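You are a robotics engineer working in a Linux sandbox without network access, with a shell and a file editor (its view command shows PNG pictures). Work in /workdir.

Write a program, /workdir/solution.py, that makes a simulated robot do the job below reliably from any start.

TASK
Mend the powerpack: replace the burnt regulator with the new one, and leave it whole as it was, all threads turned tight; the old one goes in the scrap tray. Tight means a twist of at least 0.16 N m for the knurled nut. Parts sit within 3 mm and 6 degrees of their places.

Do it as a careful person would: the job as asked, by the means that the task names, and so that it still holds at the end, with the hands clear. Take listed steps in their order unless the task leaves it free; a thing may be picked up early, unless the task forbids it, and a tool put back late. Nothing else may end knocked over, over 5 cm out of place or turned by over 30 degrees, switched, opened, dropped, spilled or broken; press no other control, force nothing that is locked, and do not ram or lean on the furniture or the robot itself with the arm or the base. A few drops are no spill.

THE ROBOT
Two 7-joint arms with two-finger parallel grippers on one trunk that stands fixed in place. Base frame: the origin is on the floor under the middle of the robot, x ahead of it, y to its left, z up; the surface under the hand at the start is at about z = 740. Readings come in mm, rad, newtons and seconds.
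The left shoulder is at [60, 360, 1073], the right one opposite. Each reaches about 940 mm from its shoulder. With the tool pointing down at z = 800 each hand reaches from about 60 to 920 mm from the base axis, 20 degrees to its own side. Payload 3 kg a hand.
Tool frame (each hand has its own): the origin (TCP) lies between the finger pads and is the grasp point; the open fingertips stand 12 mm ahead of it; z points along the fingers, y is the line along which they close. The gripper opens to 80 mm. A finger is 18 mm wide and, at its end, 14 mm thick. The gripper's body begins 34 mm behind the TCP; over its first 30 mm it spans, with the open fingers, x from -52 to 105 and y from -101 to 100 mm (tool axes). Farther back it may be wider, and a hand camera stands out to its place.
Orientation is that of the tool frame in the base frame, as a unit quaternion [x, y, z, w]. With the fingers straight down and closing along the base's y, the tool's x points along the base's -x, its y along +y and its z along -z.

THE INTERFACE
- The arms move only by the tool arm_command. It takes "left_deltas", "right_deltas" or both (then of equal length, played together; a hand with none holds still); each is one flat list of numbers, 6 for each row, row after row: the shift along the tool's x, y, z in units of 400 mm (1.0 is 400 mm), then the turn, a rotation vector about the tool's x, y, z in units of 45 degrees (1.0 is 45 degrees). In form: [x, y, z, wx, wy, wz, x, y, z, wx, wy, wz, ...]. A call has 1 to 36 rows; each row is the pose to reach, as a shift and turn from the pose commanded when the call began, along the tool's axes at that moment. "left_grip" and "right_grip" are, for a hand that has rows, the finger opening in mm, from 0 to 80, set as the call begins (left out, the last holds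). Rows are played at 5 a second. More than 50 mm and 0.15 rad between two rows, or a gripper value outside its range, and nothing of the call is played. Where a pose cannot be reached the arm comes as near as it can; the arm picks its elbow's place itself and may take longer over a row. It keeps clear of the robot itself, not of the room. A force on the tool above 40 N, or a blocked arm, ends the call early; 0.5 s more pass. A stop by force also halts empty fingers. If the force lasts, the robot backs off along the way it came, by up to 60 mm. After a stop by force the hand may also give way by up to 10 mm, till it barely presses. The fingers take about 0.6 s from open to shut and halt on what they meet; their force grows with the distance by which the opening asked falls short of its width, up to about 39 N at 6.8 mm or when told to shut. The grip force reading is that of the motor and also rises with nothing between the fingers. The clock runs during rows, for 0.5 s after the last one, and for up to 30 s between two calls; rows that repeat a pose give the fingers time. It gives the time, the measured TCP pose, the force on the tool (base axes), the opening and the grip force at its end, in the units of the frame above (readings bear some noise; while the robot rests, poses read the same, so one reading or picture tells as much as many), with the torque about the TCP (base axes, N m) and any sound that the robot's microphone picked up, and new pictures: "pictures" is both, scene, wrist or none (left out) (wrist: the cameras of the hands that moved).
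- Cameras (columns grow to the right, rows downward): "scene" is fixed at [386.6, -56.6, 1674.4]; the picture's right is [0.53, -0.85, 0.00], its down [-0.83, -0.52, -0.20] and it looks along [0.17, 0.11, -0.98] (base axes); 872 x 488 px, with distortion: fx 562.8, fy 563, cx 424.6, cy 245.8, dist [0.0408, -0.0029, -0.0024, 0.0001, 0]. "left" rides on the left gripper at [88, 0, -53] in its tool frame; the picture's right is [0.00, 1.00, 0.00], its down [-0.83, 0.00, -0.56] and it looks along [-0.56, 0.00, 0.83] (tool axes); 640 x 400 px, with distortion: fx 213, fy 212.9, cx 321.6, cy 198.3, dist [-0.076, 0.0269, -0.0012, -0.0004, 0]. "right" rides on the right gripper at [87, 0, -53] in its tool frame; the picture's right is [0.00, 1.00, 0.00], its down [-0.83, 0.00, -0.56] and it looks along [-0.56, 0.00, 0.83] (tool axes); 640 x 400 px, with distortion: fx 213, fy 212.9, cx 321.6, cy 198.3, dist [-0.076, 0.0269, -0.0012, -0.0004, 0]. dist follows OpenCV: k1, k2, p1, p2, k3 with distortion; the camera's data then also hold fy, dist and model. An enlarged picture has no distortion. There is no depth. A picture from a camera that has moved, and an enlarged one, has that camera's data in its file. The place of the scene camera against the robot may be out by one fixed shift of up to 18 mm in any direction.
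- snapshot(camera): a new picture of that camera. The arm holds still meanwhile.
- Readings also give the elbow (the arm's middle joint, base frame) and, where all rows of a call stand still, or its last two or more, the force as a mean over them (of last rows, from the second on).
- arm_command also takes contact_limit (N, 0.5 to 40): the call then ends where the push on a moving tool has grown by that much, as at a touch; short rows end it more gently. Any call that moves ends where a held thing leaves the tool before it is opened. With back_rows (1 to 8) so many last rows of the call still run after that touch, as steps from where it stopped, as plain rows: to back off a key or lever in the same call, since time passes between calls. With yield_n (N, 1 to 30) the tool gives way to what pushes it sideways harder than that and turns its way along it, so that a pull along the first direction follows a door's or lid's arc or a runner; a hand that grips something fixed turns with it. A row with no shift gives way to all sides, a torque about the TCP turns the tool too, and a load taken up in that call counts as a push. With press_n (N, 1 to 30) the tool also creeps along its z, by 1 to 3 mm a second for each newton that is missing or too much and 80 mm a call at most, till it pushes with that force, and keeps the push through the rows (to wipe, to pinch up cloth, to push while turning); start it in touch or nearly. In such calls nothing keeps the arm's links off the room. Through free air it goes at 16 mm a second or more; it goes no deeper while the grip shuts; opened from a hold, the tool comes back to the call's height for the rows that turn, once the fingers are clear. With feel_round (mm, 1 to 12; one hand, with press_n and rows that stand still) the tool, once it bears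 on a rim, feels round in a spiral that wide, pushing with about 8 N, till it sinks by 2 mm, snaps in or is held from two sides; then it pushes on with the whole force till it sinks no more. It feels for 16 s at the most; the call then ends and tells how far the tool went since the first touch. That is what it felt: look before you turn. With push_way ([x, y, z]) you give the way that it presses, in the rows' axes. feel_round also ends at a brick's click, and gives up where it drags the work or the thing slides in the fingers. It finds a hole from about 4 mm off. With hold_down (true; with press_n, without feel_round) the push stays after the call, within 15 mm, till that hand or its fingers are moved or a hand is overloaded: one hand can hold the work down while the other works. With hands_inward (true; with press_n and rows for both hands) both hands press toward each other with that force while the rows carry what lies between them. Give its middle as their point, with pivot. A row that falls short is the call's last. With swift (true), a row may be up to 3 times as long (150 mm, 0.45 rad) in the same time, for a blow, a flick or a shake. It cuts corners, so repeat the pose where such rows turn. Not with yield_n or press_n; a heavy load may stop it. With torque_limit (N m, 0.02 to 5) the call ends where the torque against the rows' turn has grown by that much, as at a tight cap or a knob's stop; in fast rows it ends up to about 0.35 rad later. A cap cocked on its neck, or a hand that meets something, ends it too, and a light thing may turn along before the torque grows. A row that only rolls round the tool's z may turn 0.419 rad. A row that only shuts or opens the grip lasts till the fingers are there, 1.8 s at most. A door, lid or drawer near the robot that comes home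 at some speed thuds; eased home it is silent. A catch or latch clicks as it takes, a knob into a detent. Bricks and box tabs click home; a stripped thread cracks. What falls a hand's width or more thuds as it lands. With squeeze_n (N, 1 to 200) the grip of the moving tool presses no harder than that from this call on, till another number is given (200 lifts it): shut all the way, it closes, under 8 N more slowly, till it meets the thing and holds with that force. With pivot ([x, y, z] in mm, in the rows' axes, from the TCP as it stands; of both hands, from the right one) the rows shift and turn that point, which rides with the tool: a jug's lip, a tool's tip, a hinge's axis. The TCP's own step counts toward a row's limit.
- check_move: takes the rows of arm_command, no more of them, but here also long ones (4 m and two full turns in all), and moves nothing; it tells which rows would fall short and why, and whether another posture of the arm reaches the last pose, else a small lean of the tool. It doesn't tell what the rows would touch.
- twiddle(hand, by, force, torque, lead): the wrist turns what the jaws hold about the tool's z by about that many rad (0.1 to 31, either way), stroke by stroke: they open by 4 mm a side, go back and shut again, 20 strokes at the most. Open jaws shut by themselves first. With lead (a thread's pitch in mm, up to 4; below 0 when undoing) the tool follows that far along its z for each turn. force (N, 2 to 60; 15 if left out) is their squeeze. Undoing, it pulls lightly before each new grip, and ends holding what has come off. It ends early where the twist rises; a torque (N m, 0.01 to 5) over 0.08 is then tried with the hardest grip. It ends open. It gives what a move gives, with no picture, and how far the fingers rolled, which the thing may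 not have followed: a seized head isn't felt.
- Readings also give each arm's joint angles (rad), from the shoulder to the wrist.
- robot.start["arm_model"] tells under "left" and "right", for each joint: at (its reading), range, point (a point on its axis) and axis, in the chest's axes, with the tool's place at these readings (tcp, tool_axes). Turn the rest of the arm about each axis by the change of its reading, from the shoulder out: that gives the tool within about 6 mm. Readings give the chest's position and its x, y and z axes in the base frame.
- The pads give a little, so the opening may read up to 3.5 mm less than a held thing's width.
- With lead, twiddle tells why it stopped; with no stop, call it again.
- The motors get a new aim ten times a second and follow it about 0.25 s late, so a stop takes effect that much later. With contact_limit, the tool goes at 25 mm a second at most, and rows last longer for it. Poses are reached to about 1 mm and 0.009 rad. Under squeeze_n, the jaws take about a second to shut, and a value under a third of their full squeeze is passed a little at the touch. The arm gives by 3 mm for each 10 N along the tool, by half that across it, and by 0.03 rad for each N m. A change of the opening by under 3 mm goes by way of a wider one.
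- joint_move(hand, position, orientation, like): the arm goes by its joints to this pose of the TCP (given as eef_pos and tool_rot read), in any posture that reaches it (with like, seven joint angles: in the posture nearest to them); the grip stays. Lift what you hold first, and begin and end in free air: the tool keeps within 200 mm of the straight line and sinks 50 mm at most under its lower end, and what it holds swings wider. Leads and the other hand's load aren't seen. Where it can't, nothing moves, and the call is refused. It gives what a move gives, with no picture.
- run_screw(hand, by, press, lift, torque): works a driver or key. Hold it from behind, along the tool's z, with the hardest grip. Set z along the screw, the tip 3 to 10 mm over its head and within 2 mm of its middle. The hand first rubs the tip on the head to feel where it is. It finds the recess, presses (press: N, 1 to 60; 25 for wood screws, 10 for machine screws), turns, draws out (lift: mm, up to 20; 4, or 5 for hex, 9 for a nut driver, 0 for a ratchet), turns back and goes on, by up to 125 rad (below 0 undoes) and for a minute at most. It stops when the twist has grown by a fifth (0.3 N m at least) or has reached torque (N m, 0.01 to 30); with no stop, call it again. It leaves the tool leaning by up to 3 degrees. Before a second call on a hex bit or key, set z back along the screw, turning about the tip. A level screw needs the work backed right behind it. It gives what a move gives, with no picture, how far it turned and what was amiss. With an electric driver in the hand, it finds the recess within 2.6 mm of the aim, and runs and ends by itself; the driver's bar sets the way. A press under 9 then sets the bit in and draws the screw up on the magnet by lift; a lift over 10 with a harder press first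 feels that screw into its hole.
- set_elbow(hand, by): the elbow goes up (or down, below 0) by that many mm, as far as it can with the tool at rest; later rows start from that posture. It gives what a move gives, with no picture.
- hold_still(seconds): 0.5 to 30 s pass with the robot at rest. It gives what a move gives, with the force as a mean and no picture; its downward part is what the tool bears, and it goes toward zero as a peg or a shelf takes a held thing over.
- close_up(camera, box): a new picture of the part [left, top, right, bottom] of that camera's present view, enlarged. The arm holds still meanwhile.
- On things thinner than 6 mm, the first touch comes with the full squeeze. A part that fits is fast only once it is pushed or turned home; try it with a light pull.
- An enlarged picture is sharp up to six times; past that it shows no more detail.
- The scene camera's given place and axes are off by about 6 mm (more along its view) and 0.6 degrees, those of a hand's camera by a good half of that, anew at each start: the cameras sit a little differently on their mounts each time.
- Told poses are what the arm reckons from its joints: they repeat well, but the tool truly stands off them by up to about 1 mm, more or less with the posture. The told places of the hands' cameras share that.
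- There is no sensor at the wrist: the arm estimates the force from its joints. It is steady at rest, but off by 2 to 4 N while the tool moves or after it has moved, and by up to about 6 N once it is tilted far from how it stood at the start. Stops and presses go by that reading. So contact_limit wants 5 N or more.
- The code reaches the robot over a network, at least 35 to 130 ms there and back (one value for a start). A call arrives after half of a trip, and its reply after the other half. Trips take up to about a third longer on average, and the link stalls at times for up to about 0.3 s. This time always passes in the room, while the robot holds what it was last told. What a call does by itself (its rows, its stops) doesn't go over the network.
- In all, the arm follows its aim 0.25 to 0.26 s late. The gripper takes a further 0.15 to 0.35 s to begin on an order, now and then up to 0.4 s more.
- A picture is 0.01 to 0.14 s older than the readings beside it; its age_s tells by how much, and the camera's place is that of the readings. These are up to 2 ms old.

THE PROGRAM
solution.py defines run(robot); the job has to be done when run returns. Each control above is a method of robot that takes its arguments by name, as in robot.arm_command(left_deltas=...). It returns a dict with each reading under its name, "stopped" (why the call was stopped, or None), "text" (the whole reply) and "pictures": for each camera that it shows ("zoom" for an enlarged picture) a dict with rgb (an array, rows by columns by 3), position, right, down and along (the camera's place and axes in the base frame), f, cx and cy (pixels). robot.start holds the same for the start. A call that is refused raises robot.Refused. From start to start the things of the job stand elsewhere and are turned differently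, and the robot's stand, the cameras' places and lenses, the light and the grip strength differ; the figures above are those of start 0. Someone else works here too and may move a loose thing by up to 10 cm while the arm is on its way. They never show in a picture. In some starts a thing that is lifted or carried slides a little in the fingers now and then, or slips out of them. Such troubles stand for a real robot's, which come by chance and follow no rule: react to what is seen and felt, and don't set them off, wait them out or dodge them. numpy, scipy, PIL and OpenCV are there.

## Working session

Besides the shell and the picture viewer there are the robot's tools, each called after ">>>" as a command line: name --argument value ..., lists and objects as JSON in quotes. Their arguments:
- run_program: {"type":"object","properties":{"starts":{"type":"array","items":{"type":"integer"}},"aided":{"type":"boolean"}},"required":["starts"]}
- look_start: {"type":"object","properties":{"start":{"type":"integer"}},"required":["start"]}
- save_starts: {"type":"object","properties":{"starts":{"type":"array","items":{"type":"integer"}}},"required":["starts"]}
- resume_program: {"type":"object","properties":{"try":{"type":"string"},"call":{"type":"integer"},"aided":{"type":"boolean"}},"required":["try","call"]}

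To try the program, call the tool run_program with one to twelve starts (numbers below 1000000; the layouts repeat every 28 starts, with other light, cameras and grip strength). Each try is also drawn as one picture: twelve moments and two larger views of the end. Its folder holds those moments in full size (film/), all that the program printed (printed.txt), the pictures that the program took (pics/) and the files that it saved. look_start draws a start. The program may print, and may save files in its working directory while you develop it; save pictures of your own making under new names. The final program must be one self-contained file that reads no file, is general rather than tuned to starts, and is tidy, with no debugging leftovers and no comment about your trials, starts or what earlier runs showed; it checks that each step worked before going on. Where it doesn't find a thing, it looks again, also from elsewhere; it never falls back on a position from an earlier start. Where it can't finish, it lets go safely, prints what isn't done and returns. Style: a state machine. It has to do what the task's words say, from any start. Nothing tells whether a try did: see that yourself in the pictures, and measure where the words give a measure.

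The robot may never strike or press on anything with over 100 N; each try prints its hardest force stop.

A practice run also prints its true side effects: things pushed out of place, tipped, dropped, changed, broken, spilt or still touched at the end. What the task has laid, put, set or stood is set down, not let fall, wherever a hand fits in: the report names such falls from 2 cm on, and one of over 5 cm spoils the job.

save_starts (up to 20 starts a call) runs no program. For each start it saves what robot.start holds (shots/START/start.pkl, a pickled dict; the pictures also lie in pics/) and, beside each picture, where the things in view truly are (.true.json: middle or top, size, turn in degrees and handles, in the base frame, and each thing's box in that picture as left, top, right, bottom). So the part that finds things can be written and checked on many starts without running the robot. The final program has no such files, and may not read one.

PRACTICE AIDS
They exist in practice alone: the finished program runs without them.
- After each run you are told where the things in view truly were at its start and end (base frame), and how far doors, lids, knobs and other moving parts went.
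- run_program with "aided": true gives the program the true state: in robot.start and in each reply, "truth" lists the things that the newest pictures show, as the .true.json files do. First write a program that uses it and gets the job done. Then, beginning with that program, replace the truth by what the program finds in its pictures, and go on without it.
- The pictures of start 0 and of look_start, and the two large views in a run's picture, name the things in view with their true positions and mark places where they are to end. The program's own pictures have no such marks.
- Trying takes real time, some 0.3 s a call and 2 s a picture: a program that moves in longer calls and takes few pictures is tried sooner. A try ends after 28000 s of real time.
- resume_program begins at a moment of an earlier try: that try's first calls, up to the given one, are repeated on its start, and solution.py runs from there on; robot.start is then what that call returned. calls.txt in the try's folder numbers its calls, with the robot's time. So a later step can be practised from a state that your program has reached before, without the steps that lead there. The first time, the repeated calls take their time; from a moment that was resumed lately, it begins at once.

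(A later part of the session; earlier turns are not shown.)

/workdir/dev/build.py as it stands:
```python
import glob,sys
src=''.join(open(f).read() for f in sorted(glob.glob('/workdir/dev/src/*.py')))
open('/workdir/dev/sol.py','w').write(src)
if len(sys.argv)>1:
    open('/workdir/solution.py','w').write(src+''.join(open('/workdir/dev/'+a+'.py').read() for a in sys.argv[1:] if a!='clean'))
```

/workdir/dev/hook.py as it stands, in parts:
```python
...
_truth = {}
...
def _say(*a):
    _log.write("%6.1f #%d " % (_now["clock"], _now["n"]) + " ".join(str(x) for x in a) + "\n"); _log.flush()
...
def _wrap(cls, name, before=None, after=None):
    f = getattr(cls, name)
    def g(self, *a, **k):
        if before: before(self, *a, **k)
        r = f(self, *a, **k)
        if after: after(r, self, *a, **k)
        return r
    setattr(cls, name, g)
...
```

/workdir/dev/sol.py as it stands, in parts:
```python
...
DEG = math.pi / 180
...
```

>>> run_program --starts '[272,281,282,283,284,285,286,287,288,289,290,291]' --aided true

```text
start 272: the program ran to its end; ended at 597 s after 412 calls; force stops 0; side effects: none; picture: runs/042_start272/film.png
truly, at the start (base frame, mm): powerpack base middle [667.0, -27.0, 776.0], turned -98.0 degrees; new regulator middle [539.0, -159.0, 748.0], turned -167.0 degrees; powerpack cover middle [667.0, -27.0, 785.0], turned -98.0 degrees; knurled nut middle [669.0, -13.0, 812.0], turned -98.0 degrees; scrap top [551.0, 80.0, 744.0], turned 44.0 degrees; scrap tray middle [551.0, 80.0, 752.0], turned 44.0 degrees
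truly, at the end (base frame, mm): powerpack base middle [669.0, -27.0, 776.0], turned -97.0 degrees; new regulator middle [663.0, -73.0, 769.0], turned -97.0 degrees; powerpack cover middle [668.0, -27.0, 785.0], turned -97.0 degrees; knurled nut middle [670.0, -13.0, 812.0], turned -178.0 degrees; burnt regulator middle [543.0, 73.0, 752.0], turned 44.0 degrees; scrap top [551.0, 80.0, 744.0], turned 44.0 degrees
The powerpack is mended.

start 281: the program ran to its end; ended at 553 s after 420 calls; force stops 0; side effects: none; picture: runs/042_start281/film.png
truly, at the start (base frame, mm): powerpack base middle [638.0, -39.0, 776.0], turned -177.0 degrees; new regulator middle [394.0, 18.0, 748.0], turned -143.0 degrees; powerpack cover middle [638.0, -39.0, 785.0], turned -177.0 degrees; knurled nut middle [652.0, -38.0, 812.0], turned -177.0 degrees; scrap top [503.0, 105.0, 744.0], turned -131.0 degrees; scrap tray middle [503.0, 105.0, 752.0], turned -131.0 degrees
truly, at the end (base frame, mm): powerpack base middle [638.0, -39.0, 776.0], turned -177.0 degrees; new regulator middle [592.0, -42.0, 769.0], turned -177.0 degrees; heat sink middle [593.0, -42.0, 788.0], turned -177.0 degrees; powerpack cover middle [638.0, -40.0, 785.0], turned -177.0 degrees; knurled nut middle [652.0, -39.0, 812.0], turned -162.0 degrees; burnt regulator middle [502.0, 104.0, 752.0], turned -131.0 degrees; scrap top [503.0, 105.0, 744.0], turned -131.0 degrees
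Setback while trying to seat the cover: the cover was not where it had been seen.
The powerpack is mended.

start 282: the program ran to its end; ended at 528 s after 387 calls; force stops 0; side effects: none; picture: runs/042_start282/film.png
truly, at the start (base frame, mm): powerpack base middle [715.0, -18.0, 776.0], turned -141.0 degrees; new regulator middle [542.0, -29.0, 748.0], turned -128.0 degrees; powerpack cover middle [715.0, -18.0, 785.0], turned -141.0 degrees; knurled nut middle [726.0, -9.0, 812.0], turned -141.0 degrees; scrap top [859.0, 124.0, 744.0], turned -135.0 degrees
truly, at the end (base frame, mm): powerpack base middle [714.0, -18.0, 776.0], turned -141.0 degrees; new regulator middle [678.0, -48.0, 769.0], turned -141.0 degrees; heat sink middle [679.0, -47.0, 788.0], turned -141.0 degrees; powerpack cover middle [715.0, -18.0, 785.0], turned -141.0 degrees; knurled nut middle [725.0, -10.0, 812.0], turned -69.0 degrees; burnt regulator middle [850.0, 117.0, 752.0], turned 133.0 degrees; scrap top [859.0, 124.0, 744.0], turned -135.0 degrees
Setback while trying to seat the new regulator: the new regulator was not where it had been seen.
The powerpack is mended.

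start 283: the program ran to its end; ended at 519 s after 379 calls; force stops 0; side effects: none; picture: runs/042_start283/film.png
truly, at the start (base frame, mm): powerpack base middle [521.0, -556.0, 776.0], turned -171.0 degrees; new regulator middle [329.0, -490.0, 748.0], turned 130.0 degrees; powerpack cover middle [521.0, -556.0, 785.0], turned -171.0 degrees; knurled nut middle [535.0, -554.0, 812.0], turned -171.0 degrees; scrap top [527.0, -393.0, 744.0], turned -33.0 degrees; scrap tray middle [527.0, -393.0, 752.0], turned -33.0 degrees
truly, at the end (base frame, mm): powerpack base middle [521.0, -556.0, 776.0], turned -171.0 degrees; powerpack cover middle [521.0, -556.0, 785.0], turned -171.0 degrees; knurled nut middle [535.0, -554.0, 812.0], turned 153.0 degrees; burnt regulator middle [526.0, -392.0, 752.0], turned 147.0 degrees; scrap top [527.0, -393.0, 744.0], turned -33.0 degrees
The powerpack is mended.

start 284: the program ran to its end; ended at 613 s after 425 calls; force stops 0; side effects: none; picture: runs/042_start284/film.png
truly, at the start (base frame, mm): powerpack base middle [697.0, -63.0, 776.0], turned -93.0 degrees; new regulator middle [538.0, -124.0, 748.0], turned 80.0 degrees; powerpack cover middle [697.0, -63.0, 785.0], turned -93.0 degrees; knurled nut middle [697.0, -49.0, 812.0], turned -93.0 degrees; scrap top [626.0, 108.0, 744.0], turned 30.0 degrees; scrap tray middle [626.0, 108.0, 752.0], turned 30.0 degrees
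truly, at the end (base frame, mm): powerpack base middle [697.0, -65.0, 776.0], turned -94.0 degrees; new regulator middle [694.0, -111.0, 769.0], turned -94.0 degrees; powerpack cover middle [697.0, -65.0, 785.0], turned -94.0 degrees; knurled nut middle [698.0, -51.0, 812.0], turned -141.0 degrees; burnt regulator middle [610.0, 101.0, 752.0], turned -60.0 degrees; scrap top [626.0, 108.0, 744.0], turned 30.0 degrees
The powerpack is mended.

start 285: the program ran to its end; ended at 492 s after 353 calls; force stops 0; side effects: none; picture: runs/042_start285/film.png
truly, at the start (base frame, mm): powerpack base middle [729.0, -59.0, 776.0], turned -150.0 degrees; new regulator middle [596.0, -151.0, 748.0], turned -89.0 degrees; powerpack cover middle [729.0, -59.0, 785.0], turned -150.0 degrees; knurled nut middle [741.0, -52.0, 812.0], turned -150.0 degrees; scrap top [859.0, 124.0, 744.0], turned -135.0 degrees; scrap tray middle [859.0, 124.0, 752.0], turned -135.0 degrees
truly, at the end (base frame, mm): powerpack base middle [728.0, -59.0, 776.0], turned -150.0 degrees; new regulator middle [688.0, -82.0, 769.0], turned -150.0 degrees; powerpack cover middle [728.0, -60.0, 785.0], turned -150.0 degrees; knurled nut middle [740.0, -52.0, 812.0], turned -172.0 degrees; burnt regulator middle [853.0, 117.0, 752.0], turned 134.0 degrees; scrap top [859.0, 124.0, 744.0], turned -135.0 degrees
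The powerpack is mended.

start 286: the program ran to its end; ended at 601 s after 400 calls; force stops 0; side effects: none; picture: runs/042_start286/film.png
truly, at the start (base frame, mm): powerpack base middle [650.0, 21.0, 776.0], turned -110.0 degrees; new regulator middle [676.0, -219.0, 748.0], turned -114.0 degrees; powerpack cover middle [650.0, 21.0, 785.0], turned -110.0 degrees; knurled nut middle [655.0, 34.0, 812.0], turned -110.0 degrees; scrap top [859.0, 124.0, 744.0], turned -135.0 degrees; scrap tray middle [859.0, 124.0, 752.0], turned -135.0 degrees
truly, at the end (base frame, mm): powerpack base middle [649.0, 20.0, 776.0], turned -110.0 degrees; new regulator middle [633.0, -23.0, 769.0], turned -110.0 degrees; powerpack cover middle [649.0, 19.0, 785.0], turned -111.0 degrees; knurled nut middle [654.0, 33.0, 812.0], turned -135.0 degrees; burnt regulator middle [845.0, 112.0, 752.0], turned -47.0 degrees; scrap top [859.0, 124.0, 744.0], turned -135.0 degrees
The powerpack is mended.

start 287: the program ran to its end; ended at 505 s after 364 calls; force stops 0; side effects: none; picture: runs/042_start287/film.png
truly, at the start (base frame, mm): powerpack base middle [571.0, 15.0, 776.0], turned -122.0 degrees; new regulator middle [654.0, -96.0, 748.0], turned 14.0 degrees; powerpack cover middle [571.0, 15.0, 785.0], turned -122.0 degrees; knurled nut middle [578.0, 27.0, 812.0], turned -122.0 degrees; scrap top [753.0, 230.0, 744.0], turned -135.0 degrees; scrap tray middle [753.0, 230.0, 752.0], turned -135.0 degrees
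truly, at the end (base frame, mm): powerpack base middle [571.0, 14.0, 776.0], turned -121.0 degrees; new regulator middle [548.0, -25.0, 769.0], turned -121.0 degrees; powerpack cover middle [572.0, 15.0, 785.0], turned -121.0 degrees; knurled nut middle [578.0, 26.0, 812.0], turned 161.0 degrees; burnt regulator middle [752.0, 229.0, 752.0], turned 45.0 degrees; scrap top [753.0, 230.0, 744.0], turned -135.0 degrees
The powerpack is mended.

start 288: the program ran to its end; ended at 561 s after 420 calls; force stops 0; side effects: none; picture: runs/042_start288/film.png
truly, at the start (base frame, mm): powerpack base middle [624.0, -116.0, 776.0], turned -130.0 degrees; new regulator middle [440.0, -28.0, 748.0], turned 142.0 degrees; powerpack cover middle [624.0, -116.0, 785.0], turned -130.0 degrees; knurled nut middle [633.0, -105.0, 812.0], turned -130.0 degrees; scrap top [564.0, 56.0, 744.0], turned -44.0 degrees; scrap tray middle [564.0, 56.0, 752.0], turned -44.0 degrees
truly, at the end (base frame, mm): powerpack base middle [624.0, -115.0, 776.0], turned -130.0 degrees; new regulator middle [594.0, -151.0, 769.0], turned -130.0 degrees; powerpack cover middle [624.0, -116.0, 785.0], turned -130.0 degrees; knurled nut middle [633.0, -105.0, 812.0], turned -133.0 degrees; burnt regulator middle [562.0, 57.0, 752.0], turned 136.0 degrees; scrap top [564.0, 56.0, 744.0], turned -44.0 degrees
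The powerpack is mended.

start 289: the program ran to its end; ended at 535 s after 388 calls; force stops 0; side effects: none; picture: runs/042_start289/film.png
truly, at the start (base frame, mm): powerpack base middle [483.0, -460.0, 776.0], turned 139.0 degrees; new regulator middle [402.0, -331.0, 748.0], turned -24.0 degrees; powerpack cover middle [483.0, -460.0, 785.0], turned 139.0 degrees; knurled nut middle [494.0, -469.0, 812.0], turned 139.0 degrees; scrap top [745.0, -420.0, 744.0], turned 180.0 degrees
truly, at the end (base frame, mm): powerpack base middle [482.0, -458.0, 776.0], turned 138.0 degrees; new regulator middle [448.0, -427.0, 769.0], turned 139.0 degrees; powerpack cover middle [482.0, -457.0, 785.0], turned 138.0 degrees; knurled nut middle [492.0, -467.0, 812.0], turned -107.0 degrees; burnt regulator middle [743.0, -421.0, 752.0], turned -180.0 degrees; scrap top [745.0, -420.0, 744.0], turned 180.0 degrees
The powerpack is mended.

start 290: the program ran to its end; ended at 552 s after 363 calls; force stops 0; side effects: none; picture: runs/042_start290/film.png
truly, at the start (base frame, mm): powerpack base middle [666.0, -50.0, 776.0], turned -78.0 degrees; new regulator middle [586.0, -196.0, 748.0], turned 132.0 degrees; powerpack cover middle [666.0, -50.0, 785.0], turned -78.0 degrees; knurled nut middle [663.0, -36.0, 812.0], turned -78.0 degrees; scrap top [824.0, 159.0, 744.0], turned -135.0 degrees; scrap tray middle [824.0, 159.0, 752.0], turned -135.0 degrees
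truly, at the end (base frame, mm): powerpack base middle [667.0, -50.0, 776.0], turned -77.0 degrees; new regulator middle [677.0, -94.0, 769.0], turned -77.0 degrees; powerpack cover middle [667.0, -50.0, 785.0], turned -77.0 degrees; knurled nut middle [664.0, -36.0, 812.0], turned -99.0 degrees; burnt regulator middle [815.0, 152.0, 752.0], turned 30.0 degrees; scrap top [824.0, 159.0, 744.0], turned -135.0 degrees
The powerpack is mended.

start 291: the program ran to its end; ended at 603 s after 412 calls; force stops 0; side effects: none; picture: runs/042_start291/film.png
truly, at the start (base frame, mm): powerpack base middle [639.0, 8.0, 776.0], turned -127.0 degrees; new regulator middle [780.0, 55.0, 748.0], turned 125.0 degrees; powerpack cover middle [639.0, 8.0, 785.0], turned -127.0 degrees; knurled nut middle [647.0, 19.0, 812.0], turned -127.0 degrees; scrap top [859.0, 124.0, 744.0], turned -135.0 degrees; scrap tray middle [859.0, 124.0, 752.0], turned -135.0 degrees
truly, at the end (base frame, mm): powerpack base middle [639.0, 8.0, 776.0], turned -127.0 degrees; new regulator middle [612.0, -28.0, 769.0], turned -128.0 degrees; powerpack cover middle [640.0, 8.0, 785.0], turned -127.0 degrees; knurled nut middle [648.0, 19.0, 812.0], turned 165.0 degrees; burnt regulator middle [843.0, 110.0, 752.0], turned -46.0 degrees; scrap top [859.0, 124.0, 744.0], turned -135.0 degrees
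The powerpack is mended.
```

```bash
cd /workdir; python3 dev/sum.py runs/042_start* | cut -c1-190 | head -70
```

```text
### 042_start272  596.5 #412 END real 1190
   MAKE_ROOM #8 roomier [-25 -13 0 0 0 -15]
   elbow 999 set_elbow 4
### 042_start281  553.3 #420 END real 1129
   FIT_COVER #247 TRUTH moved powerpack cover [762.0, 137.0, 773.0] 138.0 -> [779.0, 86.0, 773.0] 138.0 0
   FIT_COVER #248 glance cover share 0.12/144 NONE m-44 step [-1.4 5.3 0.0] -0.1 ERR [-19.3 56.4 0.5] yaw -0.8 tilt 0.1/0
   FIT_COVER #250 !!!!! SETBACK the cover was not where it had been seen
   START_NUT #288 lower knurled nut height 1.4 off [-0.4 -0.5 1.4 0.2 0.1 -0.1]
   elbow 999 set_elbow 2
### 042_start282  528.2 #387 END real 1056
   FIT_NEW #178 TRUTH moved new regulator [542.0, -29.0, 748.0] -128.0 -> [558.0, -90.0, 748.0] -132.0 0
   FIT_NEW #179 glance new regulator share 0.19/75 NONE m-24 step [1.1 0.5 -0.0] 1.9 ERR [-14.9 61.4 0.5] yaw 6.3 tilt 0.1/0
   FIT_NEW #181 glance new regulator share 0.44/25 NONE m-1 step [4.8 -3.7 0.0] 7.8 ERR [9.1 9.7 0.0] yaw -2.6 tilt 0.0/0
   FIT_NEW #185 !!!!! SETBACK the new regulator was not where it had been seen
   FIT_NEW #185 plan new regulator left turn -90 lean 0 skew 0 cost 25 RELAY [790 204 740]
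   elbow 999 set_elbow 3
### 042_start283  518.7 #379 END real 1040
   SURVEY #1 calibrate left True share 0.84 [0.83 -1.53 -3.48]
   SURVEY #9 glance scrap tray share 0.00/44 NONE m-inf step [-0.2 1.8 -0.0] 1.6 ERR [47.1 -48.0 -0.0] yaw -17.8 tilt 0.0/0
   SURVEY #10 glance scrap tray share 0.14/44 NONE m-12 step [-0.0 -0.0 -0.0] 2.1 ERR [-55.0 33.9 -0.0] yaw -2.2 tilt 0.0/0
   SURVEY #11 glance scrap tray share 0.21/34 NONE m-7 step [1.3 2.0 -0.0] -2.8 ERR [-53.7 35.9 -0.0] yaw 0.3 tilt 0.0/0
   SURVEY #12 glance scrap tray share 0.11/44 NONE m-13 step [-1.9 -3.1 0.1] -1.3 ERR [57.3 -34.9 0.1] yaw 1.8 tilt 0.0/0
   elbow 999 set_elbow 2
### 042_start284  612.7 #425 END real 1206
   MAKE_ROOM #7 roomier [-19 -21 0 0 0 0]
   LIFT_COVER #124 glance cover share 0.75/126 m45 step [0.6 2.5 -0.8] 0.2 ERR [0.7 3.0 0.0] yaw 0.5 tilt 0.4/0
   FIT_NEW #181 plan new regulator left turn 0 lean 0 skew 0 cost 14 RELAY [515 -121 740]
   FIT_NEW #217 load new regulator share 0.64/61 step [0.0 -0.0 -0.0] [0.1 0.0 0.0] ERR [0.7 0.9 -0.8] yaw 0.7 tilt 0.2/0
   FIT_COVER #247 glance cover share 0.96/128 m72 step [0.6 0.8 -0.1] 0.0 ERR [0.5 3.2 -0.2] yaw 0.3 tilt 0.1/0
   START_NUT #281 lower knurled nut height 2.0 off [1.1 0.1 2.0 0.1 -0.2 -0.2]
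   elbow 999 set_elbow 3
### 042_start285  491.7 #353 END real 939
   START_NUT #249 lower knurled nut height 1.3 off [-0.3 0.4 1.3 0.1 0.0 -0.3]
   elbow 999 set_elbow 4
### 042_start286  600.6 #400 END real 1145
   FIT_NEW #167 plan new regulator right turn 90 lean 10 skew 0 cost 31 RELAY [700 -208 740]
   FIT_NEW #202 glance powerpack base share 1.00/49 m29 step [-0.1 -2.2 -0.4] -0.1 ERR [-0.8 -3.2 -1.1] yaw 0.3 tilt 0.1/0 load
   START_NUT #253 plan knurled nut left turn 45 lean 0 skew 0 cost 19 RELAY [598 -152 740]
   elbow 999 set_elbow 7
### 042_start287  505.4 #364 END real 974
   FIT_NEW #162 plan new regulator left turn 90 lean -20 skew 0 cost 41 RELAY [762 99 740]
   elbow 999 set_elbow 2
### 042_start288  561.4 #420 END real 1159
   MAKE_ROOM #7 roomier [-3 -42 0 0 0 -15]
   elbow 999 set_elbow 2
### 042_start289  534.6 #388 END real 1042
   SURVEY #1 calibrate left True share 0.80 [-0.55 2.69 -7.72]
   FIT_NEW #196 JOINT_MOVE right [564.3 -361.5 980.0] J[-0.7 -0.0 0.7 2.3 0.0 0.8 -0.0] E[140 -358 1390] []
   elbow 999 set_elbow 5
### 042_start290  551.7 #363 END real 1068
   elbow 999 set_elbow 6
### 042_start291  602.7 #412 END real 1163
   SURVEY #8 glance scrap tray share 0.00/34 NONE m-inf step [0.0 0.0 0.0] 0.0 ERR [57.6 33.7 0.0] yaw 142.3 tilt 0.0/0
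   FIT_NEW #181 plan new regulator left turn -90 lean 10 skew 0 cost 33 RELAY [795 234 740]
   START_NUT #268 plan knurled nut left turn 15 lean 0 skew 0 cost 19 RELAY [556 -161 740]
   elbow 999 set_elbow 7
```

```bash
cd /workdir; python3 dev/build.py; python3 - <<'E'
import ast,re,collections
src=open('dev/sol.py').read(); t=ast.parse(src)
defs=set()
for n in ast.walk(t):
    if isinstance(n,(ast.FunctionDef,ast.ClassDef)): defs.add(n.name)
    if isinstance(n,(ast.Import,ast.ImportFrom)): defs|={(a.asname or a.name) for a in n.names}
for n in t.body:
    if isinstance(n,ast.Assign):
        for x in ast.walk(n.targets[0]):
            if isinstance(x,ast.Name): defs.add(x.id)
use=collections.Counter()
for n in ast.walk(t):
    if isinstance(n,ast.Name) and isinstance(n.ctx,ast.Load): use[n.id]+=1
    if isinstance(n,ast.Attribute) and isinstance(n.ctx,ast.Load): use[n.attr]+=1
print('unused:',sorted(d for d in defs if not use[d]))
print('attrs never read:',sorted({n.attr for n in ast.walk(t) if isinstance(n,ast.Attribute) and isinstance(n.ctx,ast.Store)}-set(use)))
for f in ast.walk(t):
    if isinstance(f,ast.FunctionDef):
        st={n.id for n in ast.walk(f) if isinstance(n,ast.Name) and isinstance(n.ctx,ast.Store)}|{a.arg for a in f.args.args}
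        ld={n.id for n in ast.walk(f) if isinstance(n,ast.Name) and isinstance(n.ctx,ast.Load)}
        if st-ld-{'_','self'}: print(f.name,st-ld-{'_','self'})
print([l for l in src.split('\n') if re.search(r'truth|open\(|pickle|debug|TODO|trial|start \d|layout|print\(',l)])
E
wc dev/sol.py
```

```text
unused: ['ORANGE', '__add__', '__init__', '__post_init__', 'fit_cover', 'fit_new', 'fit_sink', 'lift_cover', 'lift_sink', 'make_room', 'put_back', 'run', 'scrap_old', 'start_nut', 'survey', 'tighten_nut']
attrs never read: []
sightings {'score'}
['            print(f"Setback while trying to {state.value}: {setback}.")', '        print("The powerpack is mended.")', '        print("Not done:", "; ".join(job.left_to_do(state)) + ".")']
 2023 11747 96517 dev/sol.py
```

```bash
cd /workdir; sed -i '/^ORANGE = /d' dev/src/25_things.py; python3 dev/build.py clean; cmp solution.py dev/sol.py && tail -22 solution.py; cp -r dev/src dev/src_043; cp solution.py dev/final_043.py; python3 -c "
import random; random.seed(43); print([28*random.randrange(40,35000)+l for l in range(12,24)])"
```

```text
def run(robot):
    job, state, setbacks = Job(robot), State.SURVEY, 0
    while state is not State.DONE and setbacks <= MOST_SETBACKS + 2:
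        try:
            if setbacks:
                job.let_go()
            if setbacks >= MOST_SETBACKS:
                job.withdraw()
                break
            if setbacks >= 2:
                job.review()
            getattr(job, state.name.lower())()
            state, setbacks = state.onward()[1], 0
        except (Setback, robot.Refused) as setback:
            print(f"Setback while trying to {state.value}: {setback}.")
            setbacks += 1
    if state is State.DONE:
        print("The powerpack is mended.")
    else:
        print("Not done:", "; ".join(job.left_to_do(state)) + ".")
[71860, 526077, 265230, 849871, 679856, 177817, 832738, 915451, 36280, 944461, 794578, 684427]
```

>>> run_program --starts '[71860,526077,265230,849871,679856,177817,832738,915451,36280,944461,794578,684427]' --aided false

```text
start 71860: the program ran to its end; ended at 572 s after 437 calls; force stops 0; side effects: none; picture: runs/043_start71860/film.png
truly, at the start (base frame, mm): powerpack base middle [703.0, -6.0, 776.0], turned -140.0 degrees; new regulator middle [579.0, 14.0, 748.0], turned -2.0 degrees; powerpack cover middle [703.0, -6.0, 785.0], turned -140.0 degrees; knurled nut middle [714.0, 3.0, 812.0], turned -140.0 degrees; scrap top [824.0, 159.0, 744.0], turned -135.0 degrees
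truly, at the end (base frame, mm): powerpack base middle [705.0, -8.0, 776.0], turned -129.0 degrees; powerpack cover middle [705.0, -8.0, 785.0], turned -129.0 degrees; knurled nut middle [714.0, 2.0, 812.0], turned 69.0 degrees; burnt regulator middle [810.0, 148.0, 752.0], turned 135.0 degrees; scrap top [824.0, 159.0, 744.0], turned -135.0 degrees
Setback while trying to seat the new regulator: the new regulator was not where it had been seen.
Setback while trying to start the nut on its thread: the left arm stopped lowering the knurled nut: stopped in row 13 (left hand): the held thing left the tool; the commanded pose is now the measured one.
The powerpack is mended.

start 526077: the program ran to its end; ended at 523 s after 365 calls; force stops 0; side effects: none; picture: runs/043_start526077/film.png
truly, at the start (base frame, mm): powerpack base middle [629.0, -95.0, 776.0], turned -95.0 degrees; new regulator middle [475.0, 11.0, 748.0], turned 175.0 degrees; powerpack cover middle [629.0, -95.0, 785.0], turned -95.0 degrees; knurled nut middle [630.0, -81.0, 812.0], turned -95.0 degrees; scrap top [737.0, 113.0, 744.0], turned -3.0 degrees; scrap tray middle [737.0, 113.0, 752.0], turned -3.0 degrees
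truly, at the end (base frame, mm): powerpack base middle [629.0, -96.0, 776.0], turned -95.0 degrees; powerpack cover middle [629.0, -96.0, 785.0], turned -95.0 degrees; knurled nut middle [630.0, -82.0, 812.0], turned -14.0 degrees; burnt regulator middle [719.0, 112.0, 752.0], turned -93.0 degrees; scrap top [737.0, 113.0, 744.0], turned -3.0 degrees
Setback while trying to seat the cover: the cover was not where it had been seen.
The powerpack is mended.

start 265230: the program ran to its end; ended at 506 s after 357 calls; force stops 0; side effects: none; picture: runs/043_start265230/film.png
truly, at the start (base frame, mm): powerpack base middle [656.0, -43.0, 776.0], turned -83.0 degrees; new regulator middle [474.0, -26.0, 748.0], turned 139.0 degrees; powerpack cover middle [656.0, -43.0, 785.0], turned -83.0 degrees; knurled nut middle [654.0, -29.0, 812.0], turned -83.0 degrees; scrap top [788.0, 195.0, 744.0], turned -135.0 degrees; scrap tray middle [788.0, 195.0, 752.0], turned -135.0 degrees
truly, at the end (base frame, mm): powerpack base middle [656.0, -44.0, 776.0], turned -83.0 degrees; new regulator middle [662.0, -89.0, 769.0], turned -83.0 degrees; powerpack cover middle [656.0, -44.0, 785.0], turned -83.0 degrees; knurled nut middle [655.0, -30.0, 812.0], turned -173.0 degrees; burnt regulator middle [788.0, 194.0, 752.0], turned 45.0 degrees; scrap top [788.0, 195.0, 744.0], turned -135.0 degrees
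The powerpack is mended.

start 849871: the program ran to its end; ended at 508 s after 365 calls; force stops 0; side effects: none; picture: runs/043_start849871/film.png
truly, at the start (base frame, mm): powerpack base middle [703.0, -92.0, 776.0], turned -150.0 degrees; new regulator middle [608.0, -14.0, 748.0], turned -167.0 degrees; powerpack cover middle [703.0, -92.0, 785.0], turned -150.0 degrees; knurled nut middle [715.0, -85.0, 812.0], turned -150.0 degrees; scrap top [824.0, 159.0, 744.0], turned -135.0 degrees; scrap tray middle [824.0, 159.0, 752.0], turned -135.0 degrees
truly, at the end (base frame, mm): powerpack base middle [703.0, -92.0, 776.0], turned -149.0 degrees; new regulator middle [664.0, -116.0, 769.0], turned -149.0 degrees; powerpack cover middle [704.0, -93.0, 785.0], turned -149.0 degrees; knurled nut middle [715.0, -85.0, 812.0], turned -176.0 degrees; burnt regulator middle [813.0, 143.0, 752.0], turned 135.0 degrees; scrap top [824.0, 159.0, 744.0], turned -135.0 degrees
The powerpack is mended.

start 679856: the program ran to its end; ended at 998 s after 797 calls; force stops 0; side effects: none; picture: runs/043_start679856/film.png
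truly, at the start (base frame, mm): powerpack base middle [752.0, -119.0, 776.0], turned -148.0 degrees; new regulator middle [662.0, 55.0, 748.0], turned 88.0 degrees; powerpack cover middle [752.0, -118.0, 785.0], turned -148.0 degrees; knurled nut middle [764.0, -111.0, 812.0], turned -148.0 degrees; scrap top [824.0, 159.0, 744.0], turned -135.0 degrees; scrap tray middle [824.0, 159.0, 752.0], turned -135.0 degrees
truly, at the end (base frame, mm): powerpack base middle [754.0, -116.0, 776.0], turned -148.0 degrees; new regulator middle [715.0, -140.0, 769.0], turned -148.0 degrees; powerpack cover middle [753.0, -116.0, 785.0], turned -148.0 degrees; knurled nut middle [765.0, -109.0, 812.0], turned -138.0 degrees; burnt regulator middle [816.0, 155.0, 752.0], turned -120.0 degrees; scrap top [824.0, 159.0, 744.0], turned -135.0 degrees
Setback while trying to lay the heat sink aside: the powerpack base was not where it had been seen.
The powerpack is mended.

start 177817: the program ran to its end; ended at 621 s after 469 calls; force stops 0; side effects: none; picture: runs/043_start177817/film.png
truly, at the start (base frame, mm): powerpack base middle [685.0, 38.0, 776.0], turned -174.0 degrees; new regulator middle [603.0, -108.0, 748.0], turned 71.0 degrees; powerpack cover middle [685.0, 38.0, 785.0], turned -174.0 degrees; knurled nut middle [699.0, 40.0, 812.0], turned -174.0 degrees; scrap top [824.0, 159.0, 744.0], turned -135.0 degrees
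truly, at the end (base frame, mm): powerpack base middle [684.0, 38.0, 776.0], turned -174.0 degrees; new regulator middle [638.0, 34.0, 769.0], turned -174.0 degrees; heat sink middle [638.0, 34.0, 788.0], turned -174.0 degrees; powerpack cover middle [684.0, 38.0, 785.0], turned -174.0 degrees; knurled nut middle [698.0, 40.0, 812.0], turned 112.0 degrees; burnt regulator middle [816.0, 153.0, 752.0], turned -164.0 degrees; scrap top [824.0, 159.0, 744.0], turned -135.0 degrees
Setback while trying to put the burnt regulator in the scrap tray: the left arm stopped lifting the burnt regulator: stopped in row 2 (left hand): the held thing left the tool; the commanded pose is now the measured one.
Setback while trying to seat the new regulator: the left arm stopped lifting the new regulator: stopped in row 5 (left hand): the held thing left the tool; the commanded pose is now the measured one.
Setback while trying to seat the new regulator: the left arm stopped lifting the new regulator: stopped in row 5 (left hand): the held thing left the tool; the commanded pose is now the measured one.
The powerpack is mended.

start 832738: the program ran to its end; ended at 608 s after 481 calls; force stops 0; side effects: none; picture: runs/043_start832738/film.png
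truly, at the start (base frame, mm): powerpack base middle [659.0, -173.0, 776.0], turned -140.0 degrees; new regulator middle [534.0, -109.0, 748.0], turned 45.0 degrees; powerpack cover middle [660.0, -173.0, 785.0], turned -140.0 degrees; knurled nut middle [670.0, -164.0, 812.0], turned -140.0 degrees; scrap top [696.0, 76.0, 744.0], turned -147.0 degrees; scrap tray middle [696.0, 76.0, 752.0], turned -147.0 degrees
truly, at the end (base frame, mm): powerpack base middle [660.0, -173.0, 776.0], turned -141.0 degrees; new regulator middle [624.0, -202.0, 769.0], turned -141.0 degrees; powerpack cover middle [660.0, -173.0, 785.0], turned -141.0 degrees; knurled nut middle [670.0, -164.0, 812.0], turned -135.0 degrees; burnt regulator middle [679.0, 65.0, 752.0], turned -146.0 degrees; scrap top [697.0, 76.0, 744.0], turned -147.0 degrees
The powerpack is mended.

start 915451: the program ran to its end; ended at 565 s after 388 calls; force stops 0; side effects: none; picture: runs/043_start915451/film.png
truly, at the start (base frame, mm): powerpack base middle [704.0, -3.0, 776.0], turned -103.0 degrees; new regulator middle [676.0, -197.0, 748.0], turned -64.0 degrees; powerpack cover middle [704.0, -3.0, 785.0], turned -103.0 degrees; knurled nut middle [707.0, 11.0, 812.0], turned -103.0 degrees; scrap top [824.0, 159.0, 744.0], turned -135.0 degrees
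truly, at the end (base frame, mm): powerpack base middle [704.0, -3.0, 776.0], turned -103.0 degrees; new regulator middle [694.0, -48.0, 769.0], turned -103.0 degrees; powerpack cover middle [704.0, -3.0, 785.0], turned -103.0 degrees; knurled nut middle [707.0, 10.0, 812.0], turned 21.0 degrees; burnt regulator middle [813.0, 151.0, 752.0], turned 30.0 degrees; scrap top [824.0, 159.0, 744.0], turned -135.0 degrees
The powerpack is mended.

start 36280: the program ran to its end; ended at 559 s after 423 calls; force stops 0; side effects: none; picture: runs/043_start36280/film.png
truly, at the start (base frame, mm): powerpack base middle [667.0, -27.0, 776.0], turned -98.0 degrees; new regulator middle [539.0, -159.0, 748.0], turned -167.0 degrees; powerpack cover middle [667.0, -27.0, 785.0], turned -98.0 degrees; knurled nut middle [669.0, -13.0, 812.0], turned -98.0 degrees; scrap top [551.0, 80.0, 744.0], turned 44.0 degrees; scrap tray middle [551.0, 80.0, 752.0], turned 44.0 degrees
truly, at the end (base frame, mm): powerpack base middle [666.0, -28.0, 776.0], turned -98.0 degrees; new regulator middle [660.0, -73.0, 769.0], turned -98.0 degrees; powerpack cover middle [667.0, -28.0, 785.0], turned -98.0 degrees; knurled nut middle [668.0, -14.0, 812.0], turned -26.0 degrees; burnt regulator middle [537.0, 68.0, 752.0], turned -46.0 degrees; scrap top [551.0, 80.0, 744.0], turned 44.0 degrees
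The powerpack is mended.

start 944461: the program ran to its end; ended at 514 s after 381 calls; force stops 0; side effects: none; picture: runs/043_start944461/film.png
truly, at the start (base frame, mm): powerpack base middle [721.0, -31.0, 776.0], turned -134.0 degrees; new regulator middle [528.0, -70.0, 748.0], turned -10.0 degrees; powerpack cover middle [721.0, -31.0, 785.0], turned -134.0 degrees; knurled nut middle [730.0, -21.0, 812.0], turned -134.0 degrees; scrap top [824.0, 159.0, 744.0], turned -135.0 degrees
truly, at the end (base frame, mm): powerpack base middle [720.0, -32.0, 776.0], turned -134.0 degrees; new regulator middle [689.0, -65.0, 769.0], turned -134.0 degrees; powerpack cover middle [721.0, -32.0, 785.0], turned -134.0 degrees; knurled nut middle [730.0, -22.0, 812.0], turned -6.0 degrees; burnt regulator middle [815.0, 152.0, 752.0], turned -150.0 degrees; scrap top [824.0, 159.0, 744.0], turned -135.0 degrees
Setback while trying to seat the cover: the cover was not where it had been seen.
The powerpack is mended.

start 794578: the program ran to its end; ended at 504 s after 352 calls; force stops 0; side effects: none; picture: runs/043_start794578/film.png
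truly, at the start (base frame, mm): powerpack base middle [625.0, -77.0, 776.0], turned -99.0 degrees; new regulator middle [625.0, -261.0, 748.0], turned 144.0 degrees; powerpack cover middle [625.0, -77.0, 785.0], turned -99.0 degrees; knurled nut middle [627.0, -63.0, 812.0], turned -99.0 degrees; scrap top [764.0, 83.0, 744.0], turned -120.0 degrees; scrap tray middle [764.0, 83.0, 752.0], turned -120.0 degrees
truly, at the end (base frame, mm): powerpack base middle [626.0, -77.0, 776.0], turned -99.0 degrees; new regulator middle [618.0, -122.0, 769.0], turned -99.0 degrees; powerpack cover middle [626.0, -77.0, 785.0], turned -99.0 degrees; knurled nut middle [628.0, -63.0, 812.0], turned -130.0 degrees; burnt regulator middle [754.0, 68.0, 752.0], turned -30.0 degrees; scrap top [764.0, 83.0, 744.0], turned -120.0 degrees
The powerpack is mended.

start 684427: the program ran to its end; ended at 627 s after 450 calls; force stops 0; side effects: none; picture: runs/043_start684427/film.png
truly, at the start (base frame, mm): powerpack base middle [649.0, 53.0, 776.0], turned -151.0 degrees; new regulator middle [707.0, -176.0, 748.0], turned -151.0 degrees; powerpack cover middle [649.0, 53.0, 785.0], turned -151.0 degrees; knurled nut middle [661.0, 60.0, 812.0], turned -151.0 degrees; scrap top [824.0, 159.0, 744.0], turned -135.0 degrees
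truly, at the end (base frame, mm): powerpack base middle [647.0, 52.0, 776.0], turned -151.0 degrees; new regulator middle [607.0, 30.0, 769.0], turned -151.0 degrees; powerpack cover middle [648.0, 51.0, 785.0], turned -151.0 degrees; knurled nut middle [660.0, 59.0, 812.0], turned -118.0 degrees; burnt regulator middle [816.0, 153.0, 752.0], turned -151.0 degrees; scrap top [824.0, 159.0, 744.0], turned -135.0 degrees
Setback while trying to seat the heat sink: the heat sink was not where it had been seen.
Setback while trying to seat the heat sink: the right arm stopped on its way: stopped in row 6 (right hand): the held thing left the tool; the commanded pose is now the measured one.
The powerpack is mended.
```

```bash
cd /workdir; ls runs/043_start71860; head -5 runs/043_start71860/calls.txt; cat runs/043_start679856/printed.txt; python3 - <<'E'
import itertools
for r in ('71860','679856'):
    L=[l.split() for l in open(f'runs/043_start{r}/calls.txt') if l[0].isdigit()]
    out=[]
    for k,g in itertools.groupby(L,key=lambda l:l[3]):
        g=list(g)
        if k=='arm_command' and len(g)>14: out.append(f'#{g[0][0]}-{g[-1][0]} t{g[0][1]}-{g[-1][1]}')
    print(r,out)
E
```

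```text
calls.txt
film
film.png
pics
printed.txt
solution.py
1 0.1 s close_up
2 0.2 s close_up
3 0.4 s snapshot
4 0.4 s snapshot
5 3.7 s arm_command
Setback while trying to lay the heat sink aside: the powerpack base was not where it had been seen.
The powerpack is mended.
71860 ['#22-99 t18.2-126.1', '#273-307 t341.6-383.1', '#348-436 t433.7-570.9']
679856 ['#32-432 t34.1-517.9', '#628-781 t770.0-975.5']
```

View /workdir/runs/043_start71860/film.png

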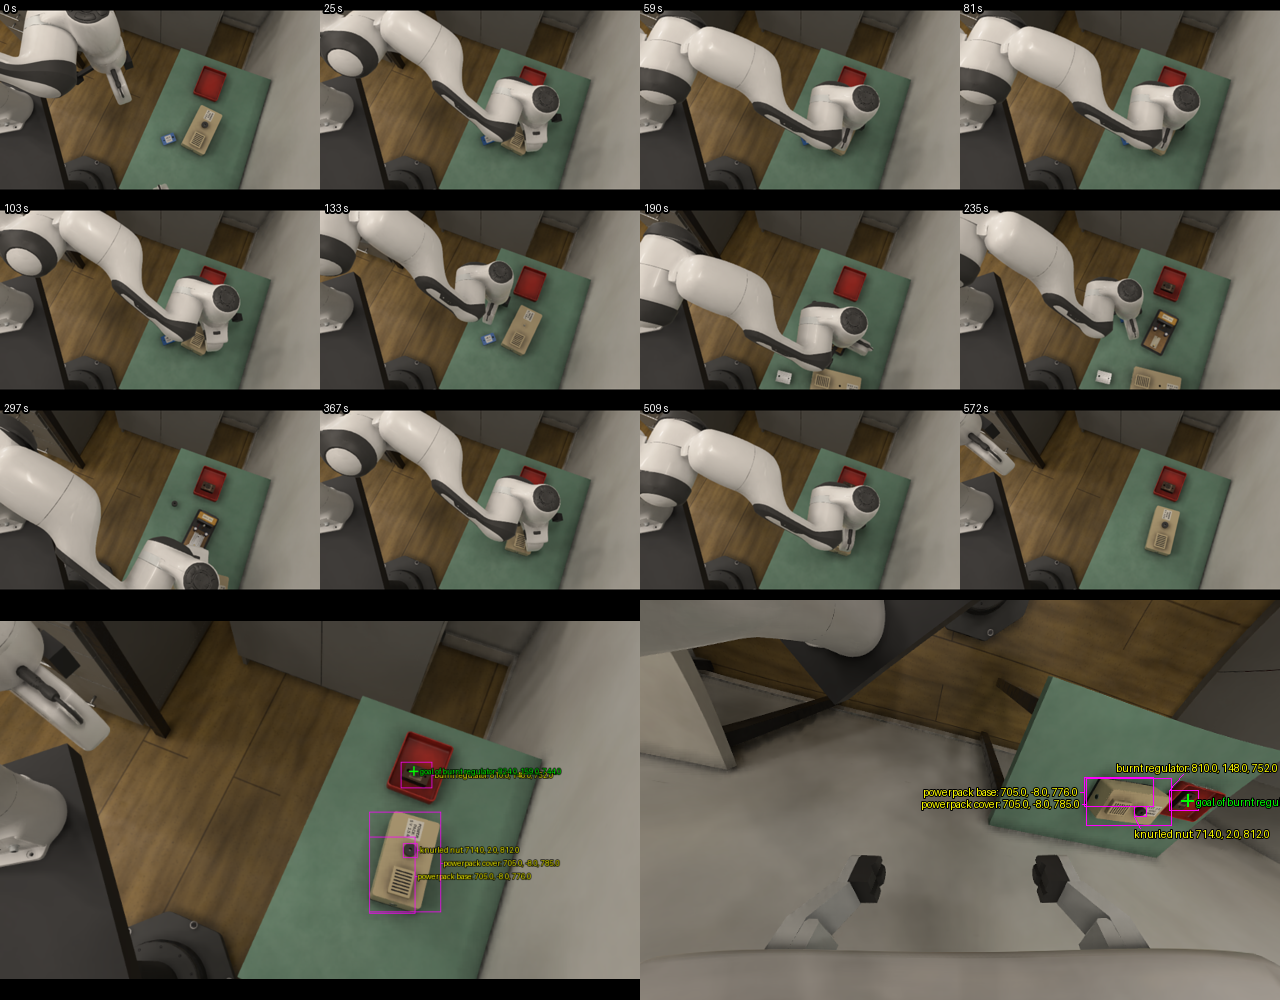

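View /workdir/runs/043_start679856/film.png

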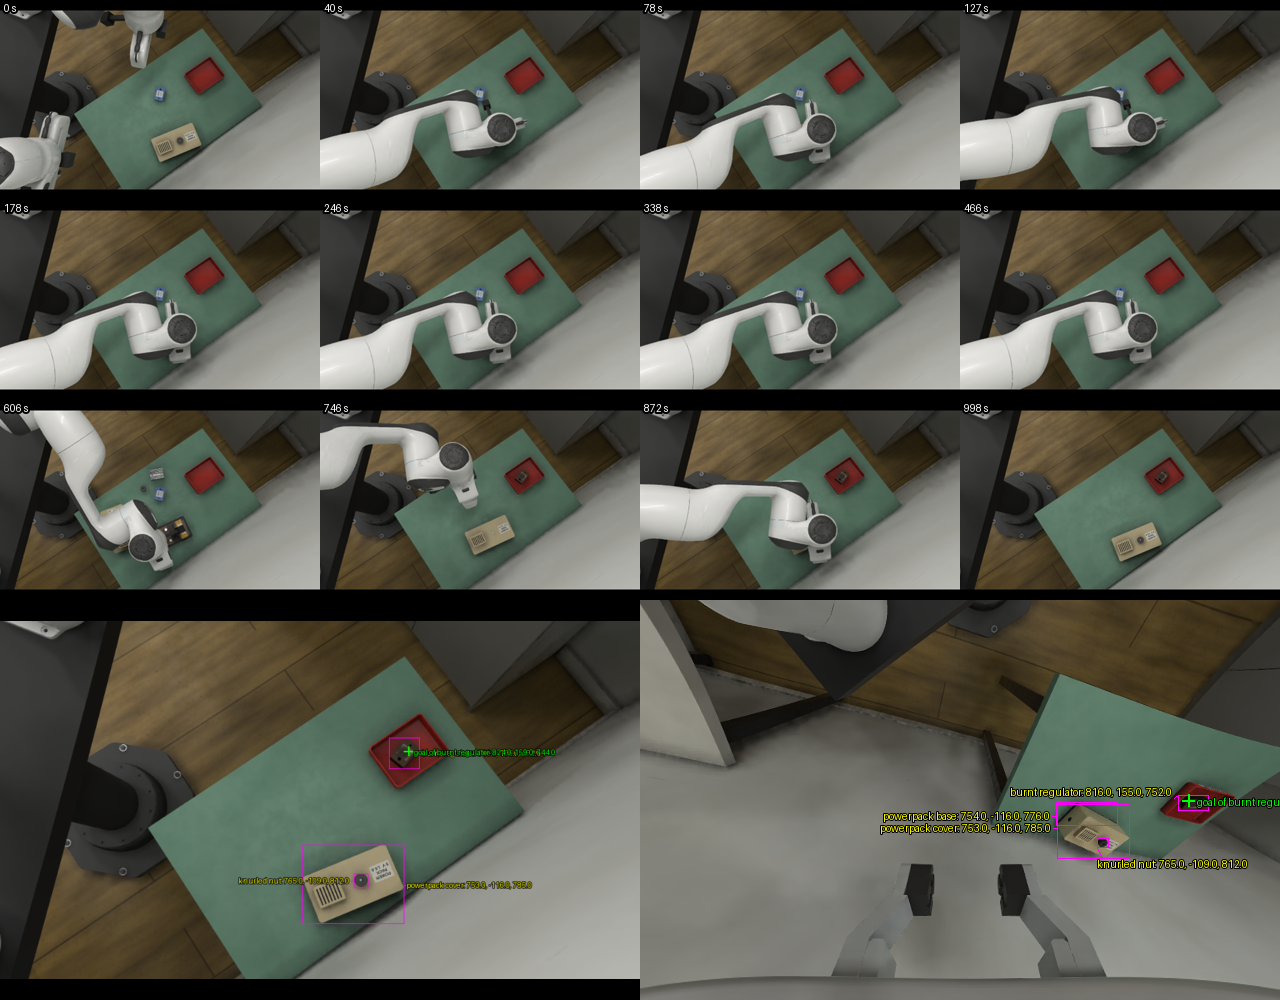

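```bash
cd /workdir; cat > dev/nutlog.py <<'E'


def _nl(r, self, arm, *a, **k):
    t, b = _truth.get("knurled nut", {}), _truth.get("powerpack base", {})
    _say("STROKE %.0f undone %.2f nut" % (r / DEG, self.scene.undone), t.get("centre"), t.get("yaw"), t.get("tilt"), "base", b.get("centre"), b.get("yaw"))
_wrap(Job, "stroke", after=_nl)
E
python3 dev/build.py hook nutlog
```

```text
(no output)
```

>>> run_program --starts '[679856,71860]' --aided true

```text
start 679856: the program ran to its end; ended at 930 s after 754 calls; force stops 0; side effects: none; picture: runs/044_start679856/film.png
truly, at the start (base frame, mm): powerpack base middle [752.0, -119.0, 776.0], turned -148.0 degrees; new regulator middle [662.0, 55.0, 748.0], turned 88.0 degrees; powerpack cover middle [752.0, -118.0, 785.0], turned -148.0 degrees; knurled nut middle [764.0, -111.0, 812.0], turned -148.0 degrees; scrap top [824.0, 159.0, 744.0], turned -135.0 degrees; scrap tray middle [824.0, 159.0, 752.0], turned -135.0 degrees
truly, at the end (base frame, mm): powerpack base middle [754.0, -116.0, 776.0], turned -147.0 degrees; new regulator middle [716.0, -141.0, 769.0], turned -147.0 degrees; heat sink middle [716.0, -141.0, 788.0], turned -147.0 degrees; powerpack cover middle [754.0, -116.0, 785.0], turned -147.0 degrees; knurled nut middle [766.0, -108.0, 812.0], turned -150.0 degrees; burnt regulator middle [811.0, 147.0, 752.0], turned 135.0 degrees; scrap top [824.0, 159.0, 744.0], turned -135.0 degrees
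Setback while trying to lay the heat sink aside: the powerpack base was not where it had been seen.
Setback while trying to put the burnt regulator in the scrap tray: the powerpack base was not where it had been seen.
Setback while trying to seat the new regulator: the powerpack base was not where it had been seen.
Setback while trying to seat the new regulator: the new regulator was not where it had been seen.
The powerpack is mended.

start 71860: the program ran to its end; ended at 495 s after 371 calls; force stops 0; side effects: none; picture: runs/044_start71860/film.png
truly, at the start (base frame, mm): powerpack base middle [703.0, -6.0, 776.0], turned -140.0 degrees; new regulator middle [579.0, 14.0, 748.0], turned -2.0 degrees; powerpack cover middle [703.0, -6.0, 785.0], turned -140.0 degrees; knurled nut middle [714.0, 3.0, 812.0], turned -140.0 degrees; scrap top [824.0, 159.0, 744.0], turned -135.0 degrees
truly, at the end (base frame, mm): powerpack base middle [702.0, -5.0, 776.0], turned -141.0 degrees; powerpack cover middle [703.0, -4.0, 785.0], turned -141.0 degrees; knurled nut middle [713.0, 4.0, 812.0], turned -32.0 degrees; burnt regulator middle [815.0, 153.0, 752.0], turned -151.0 degrees; scrap top [824.0, 159.0, 744.0], turned -135.0 degrees
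Setback while trying to start the nut on its thread: the knurled nut was not where it had been seen.
The powerpack is mended.
```

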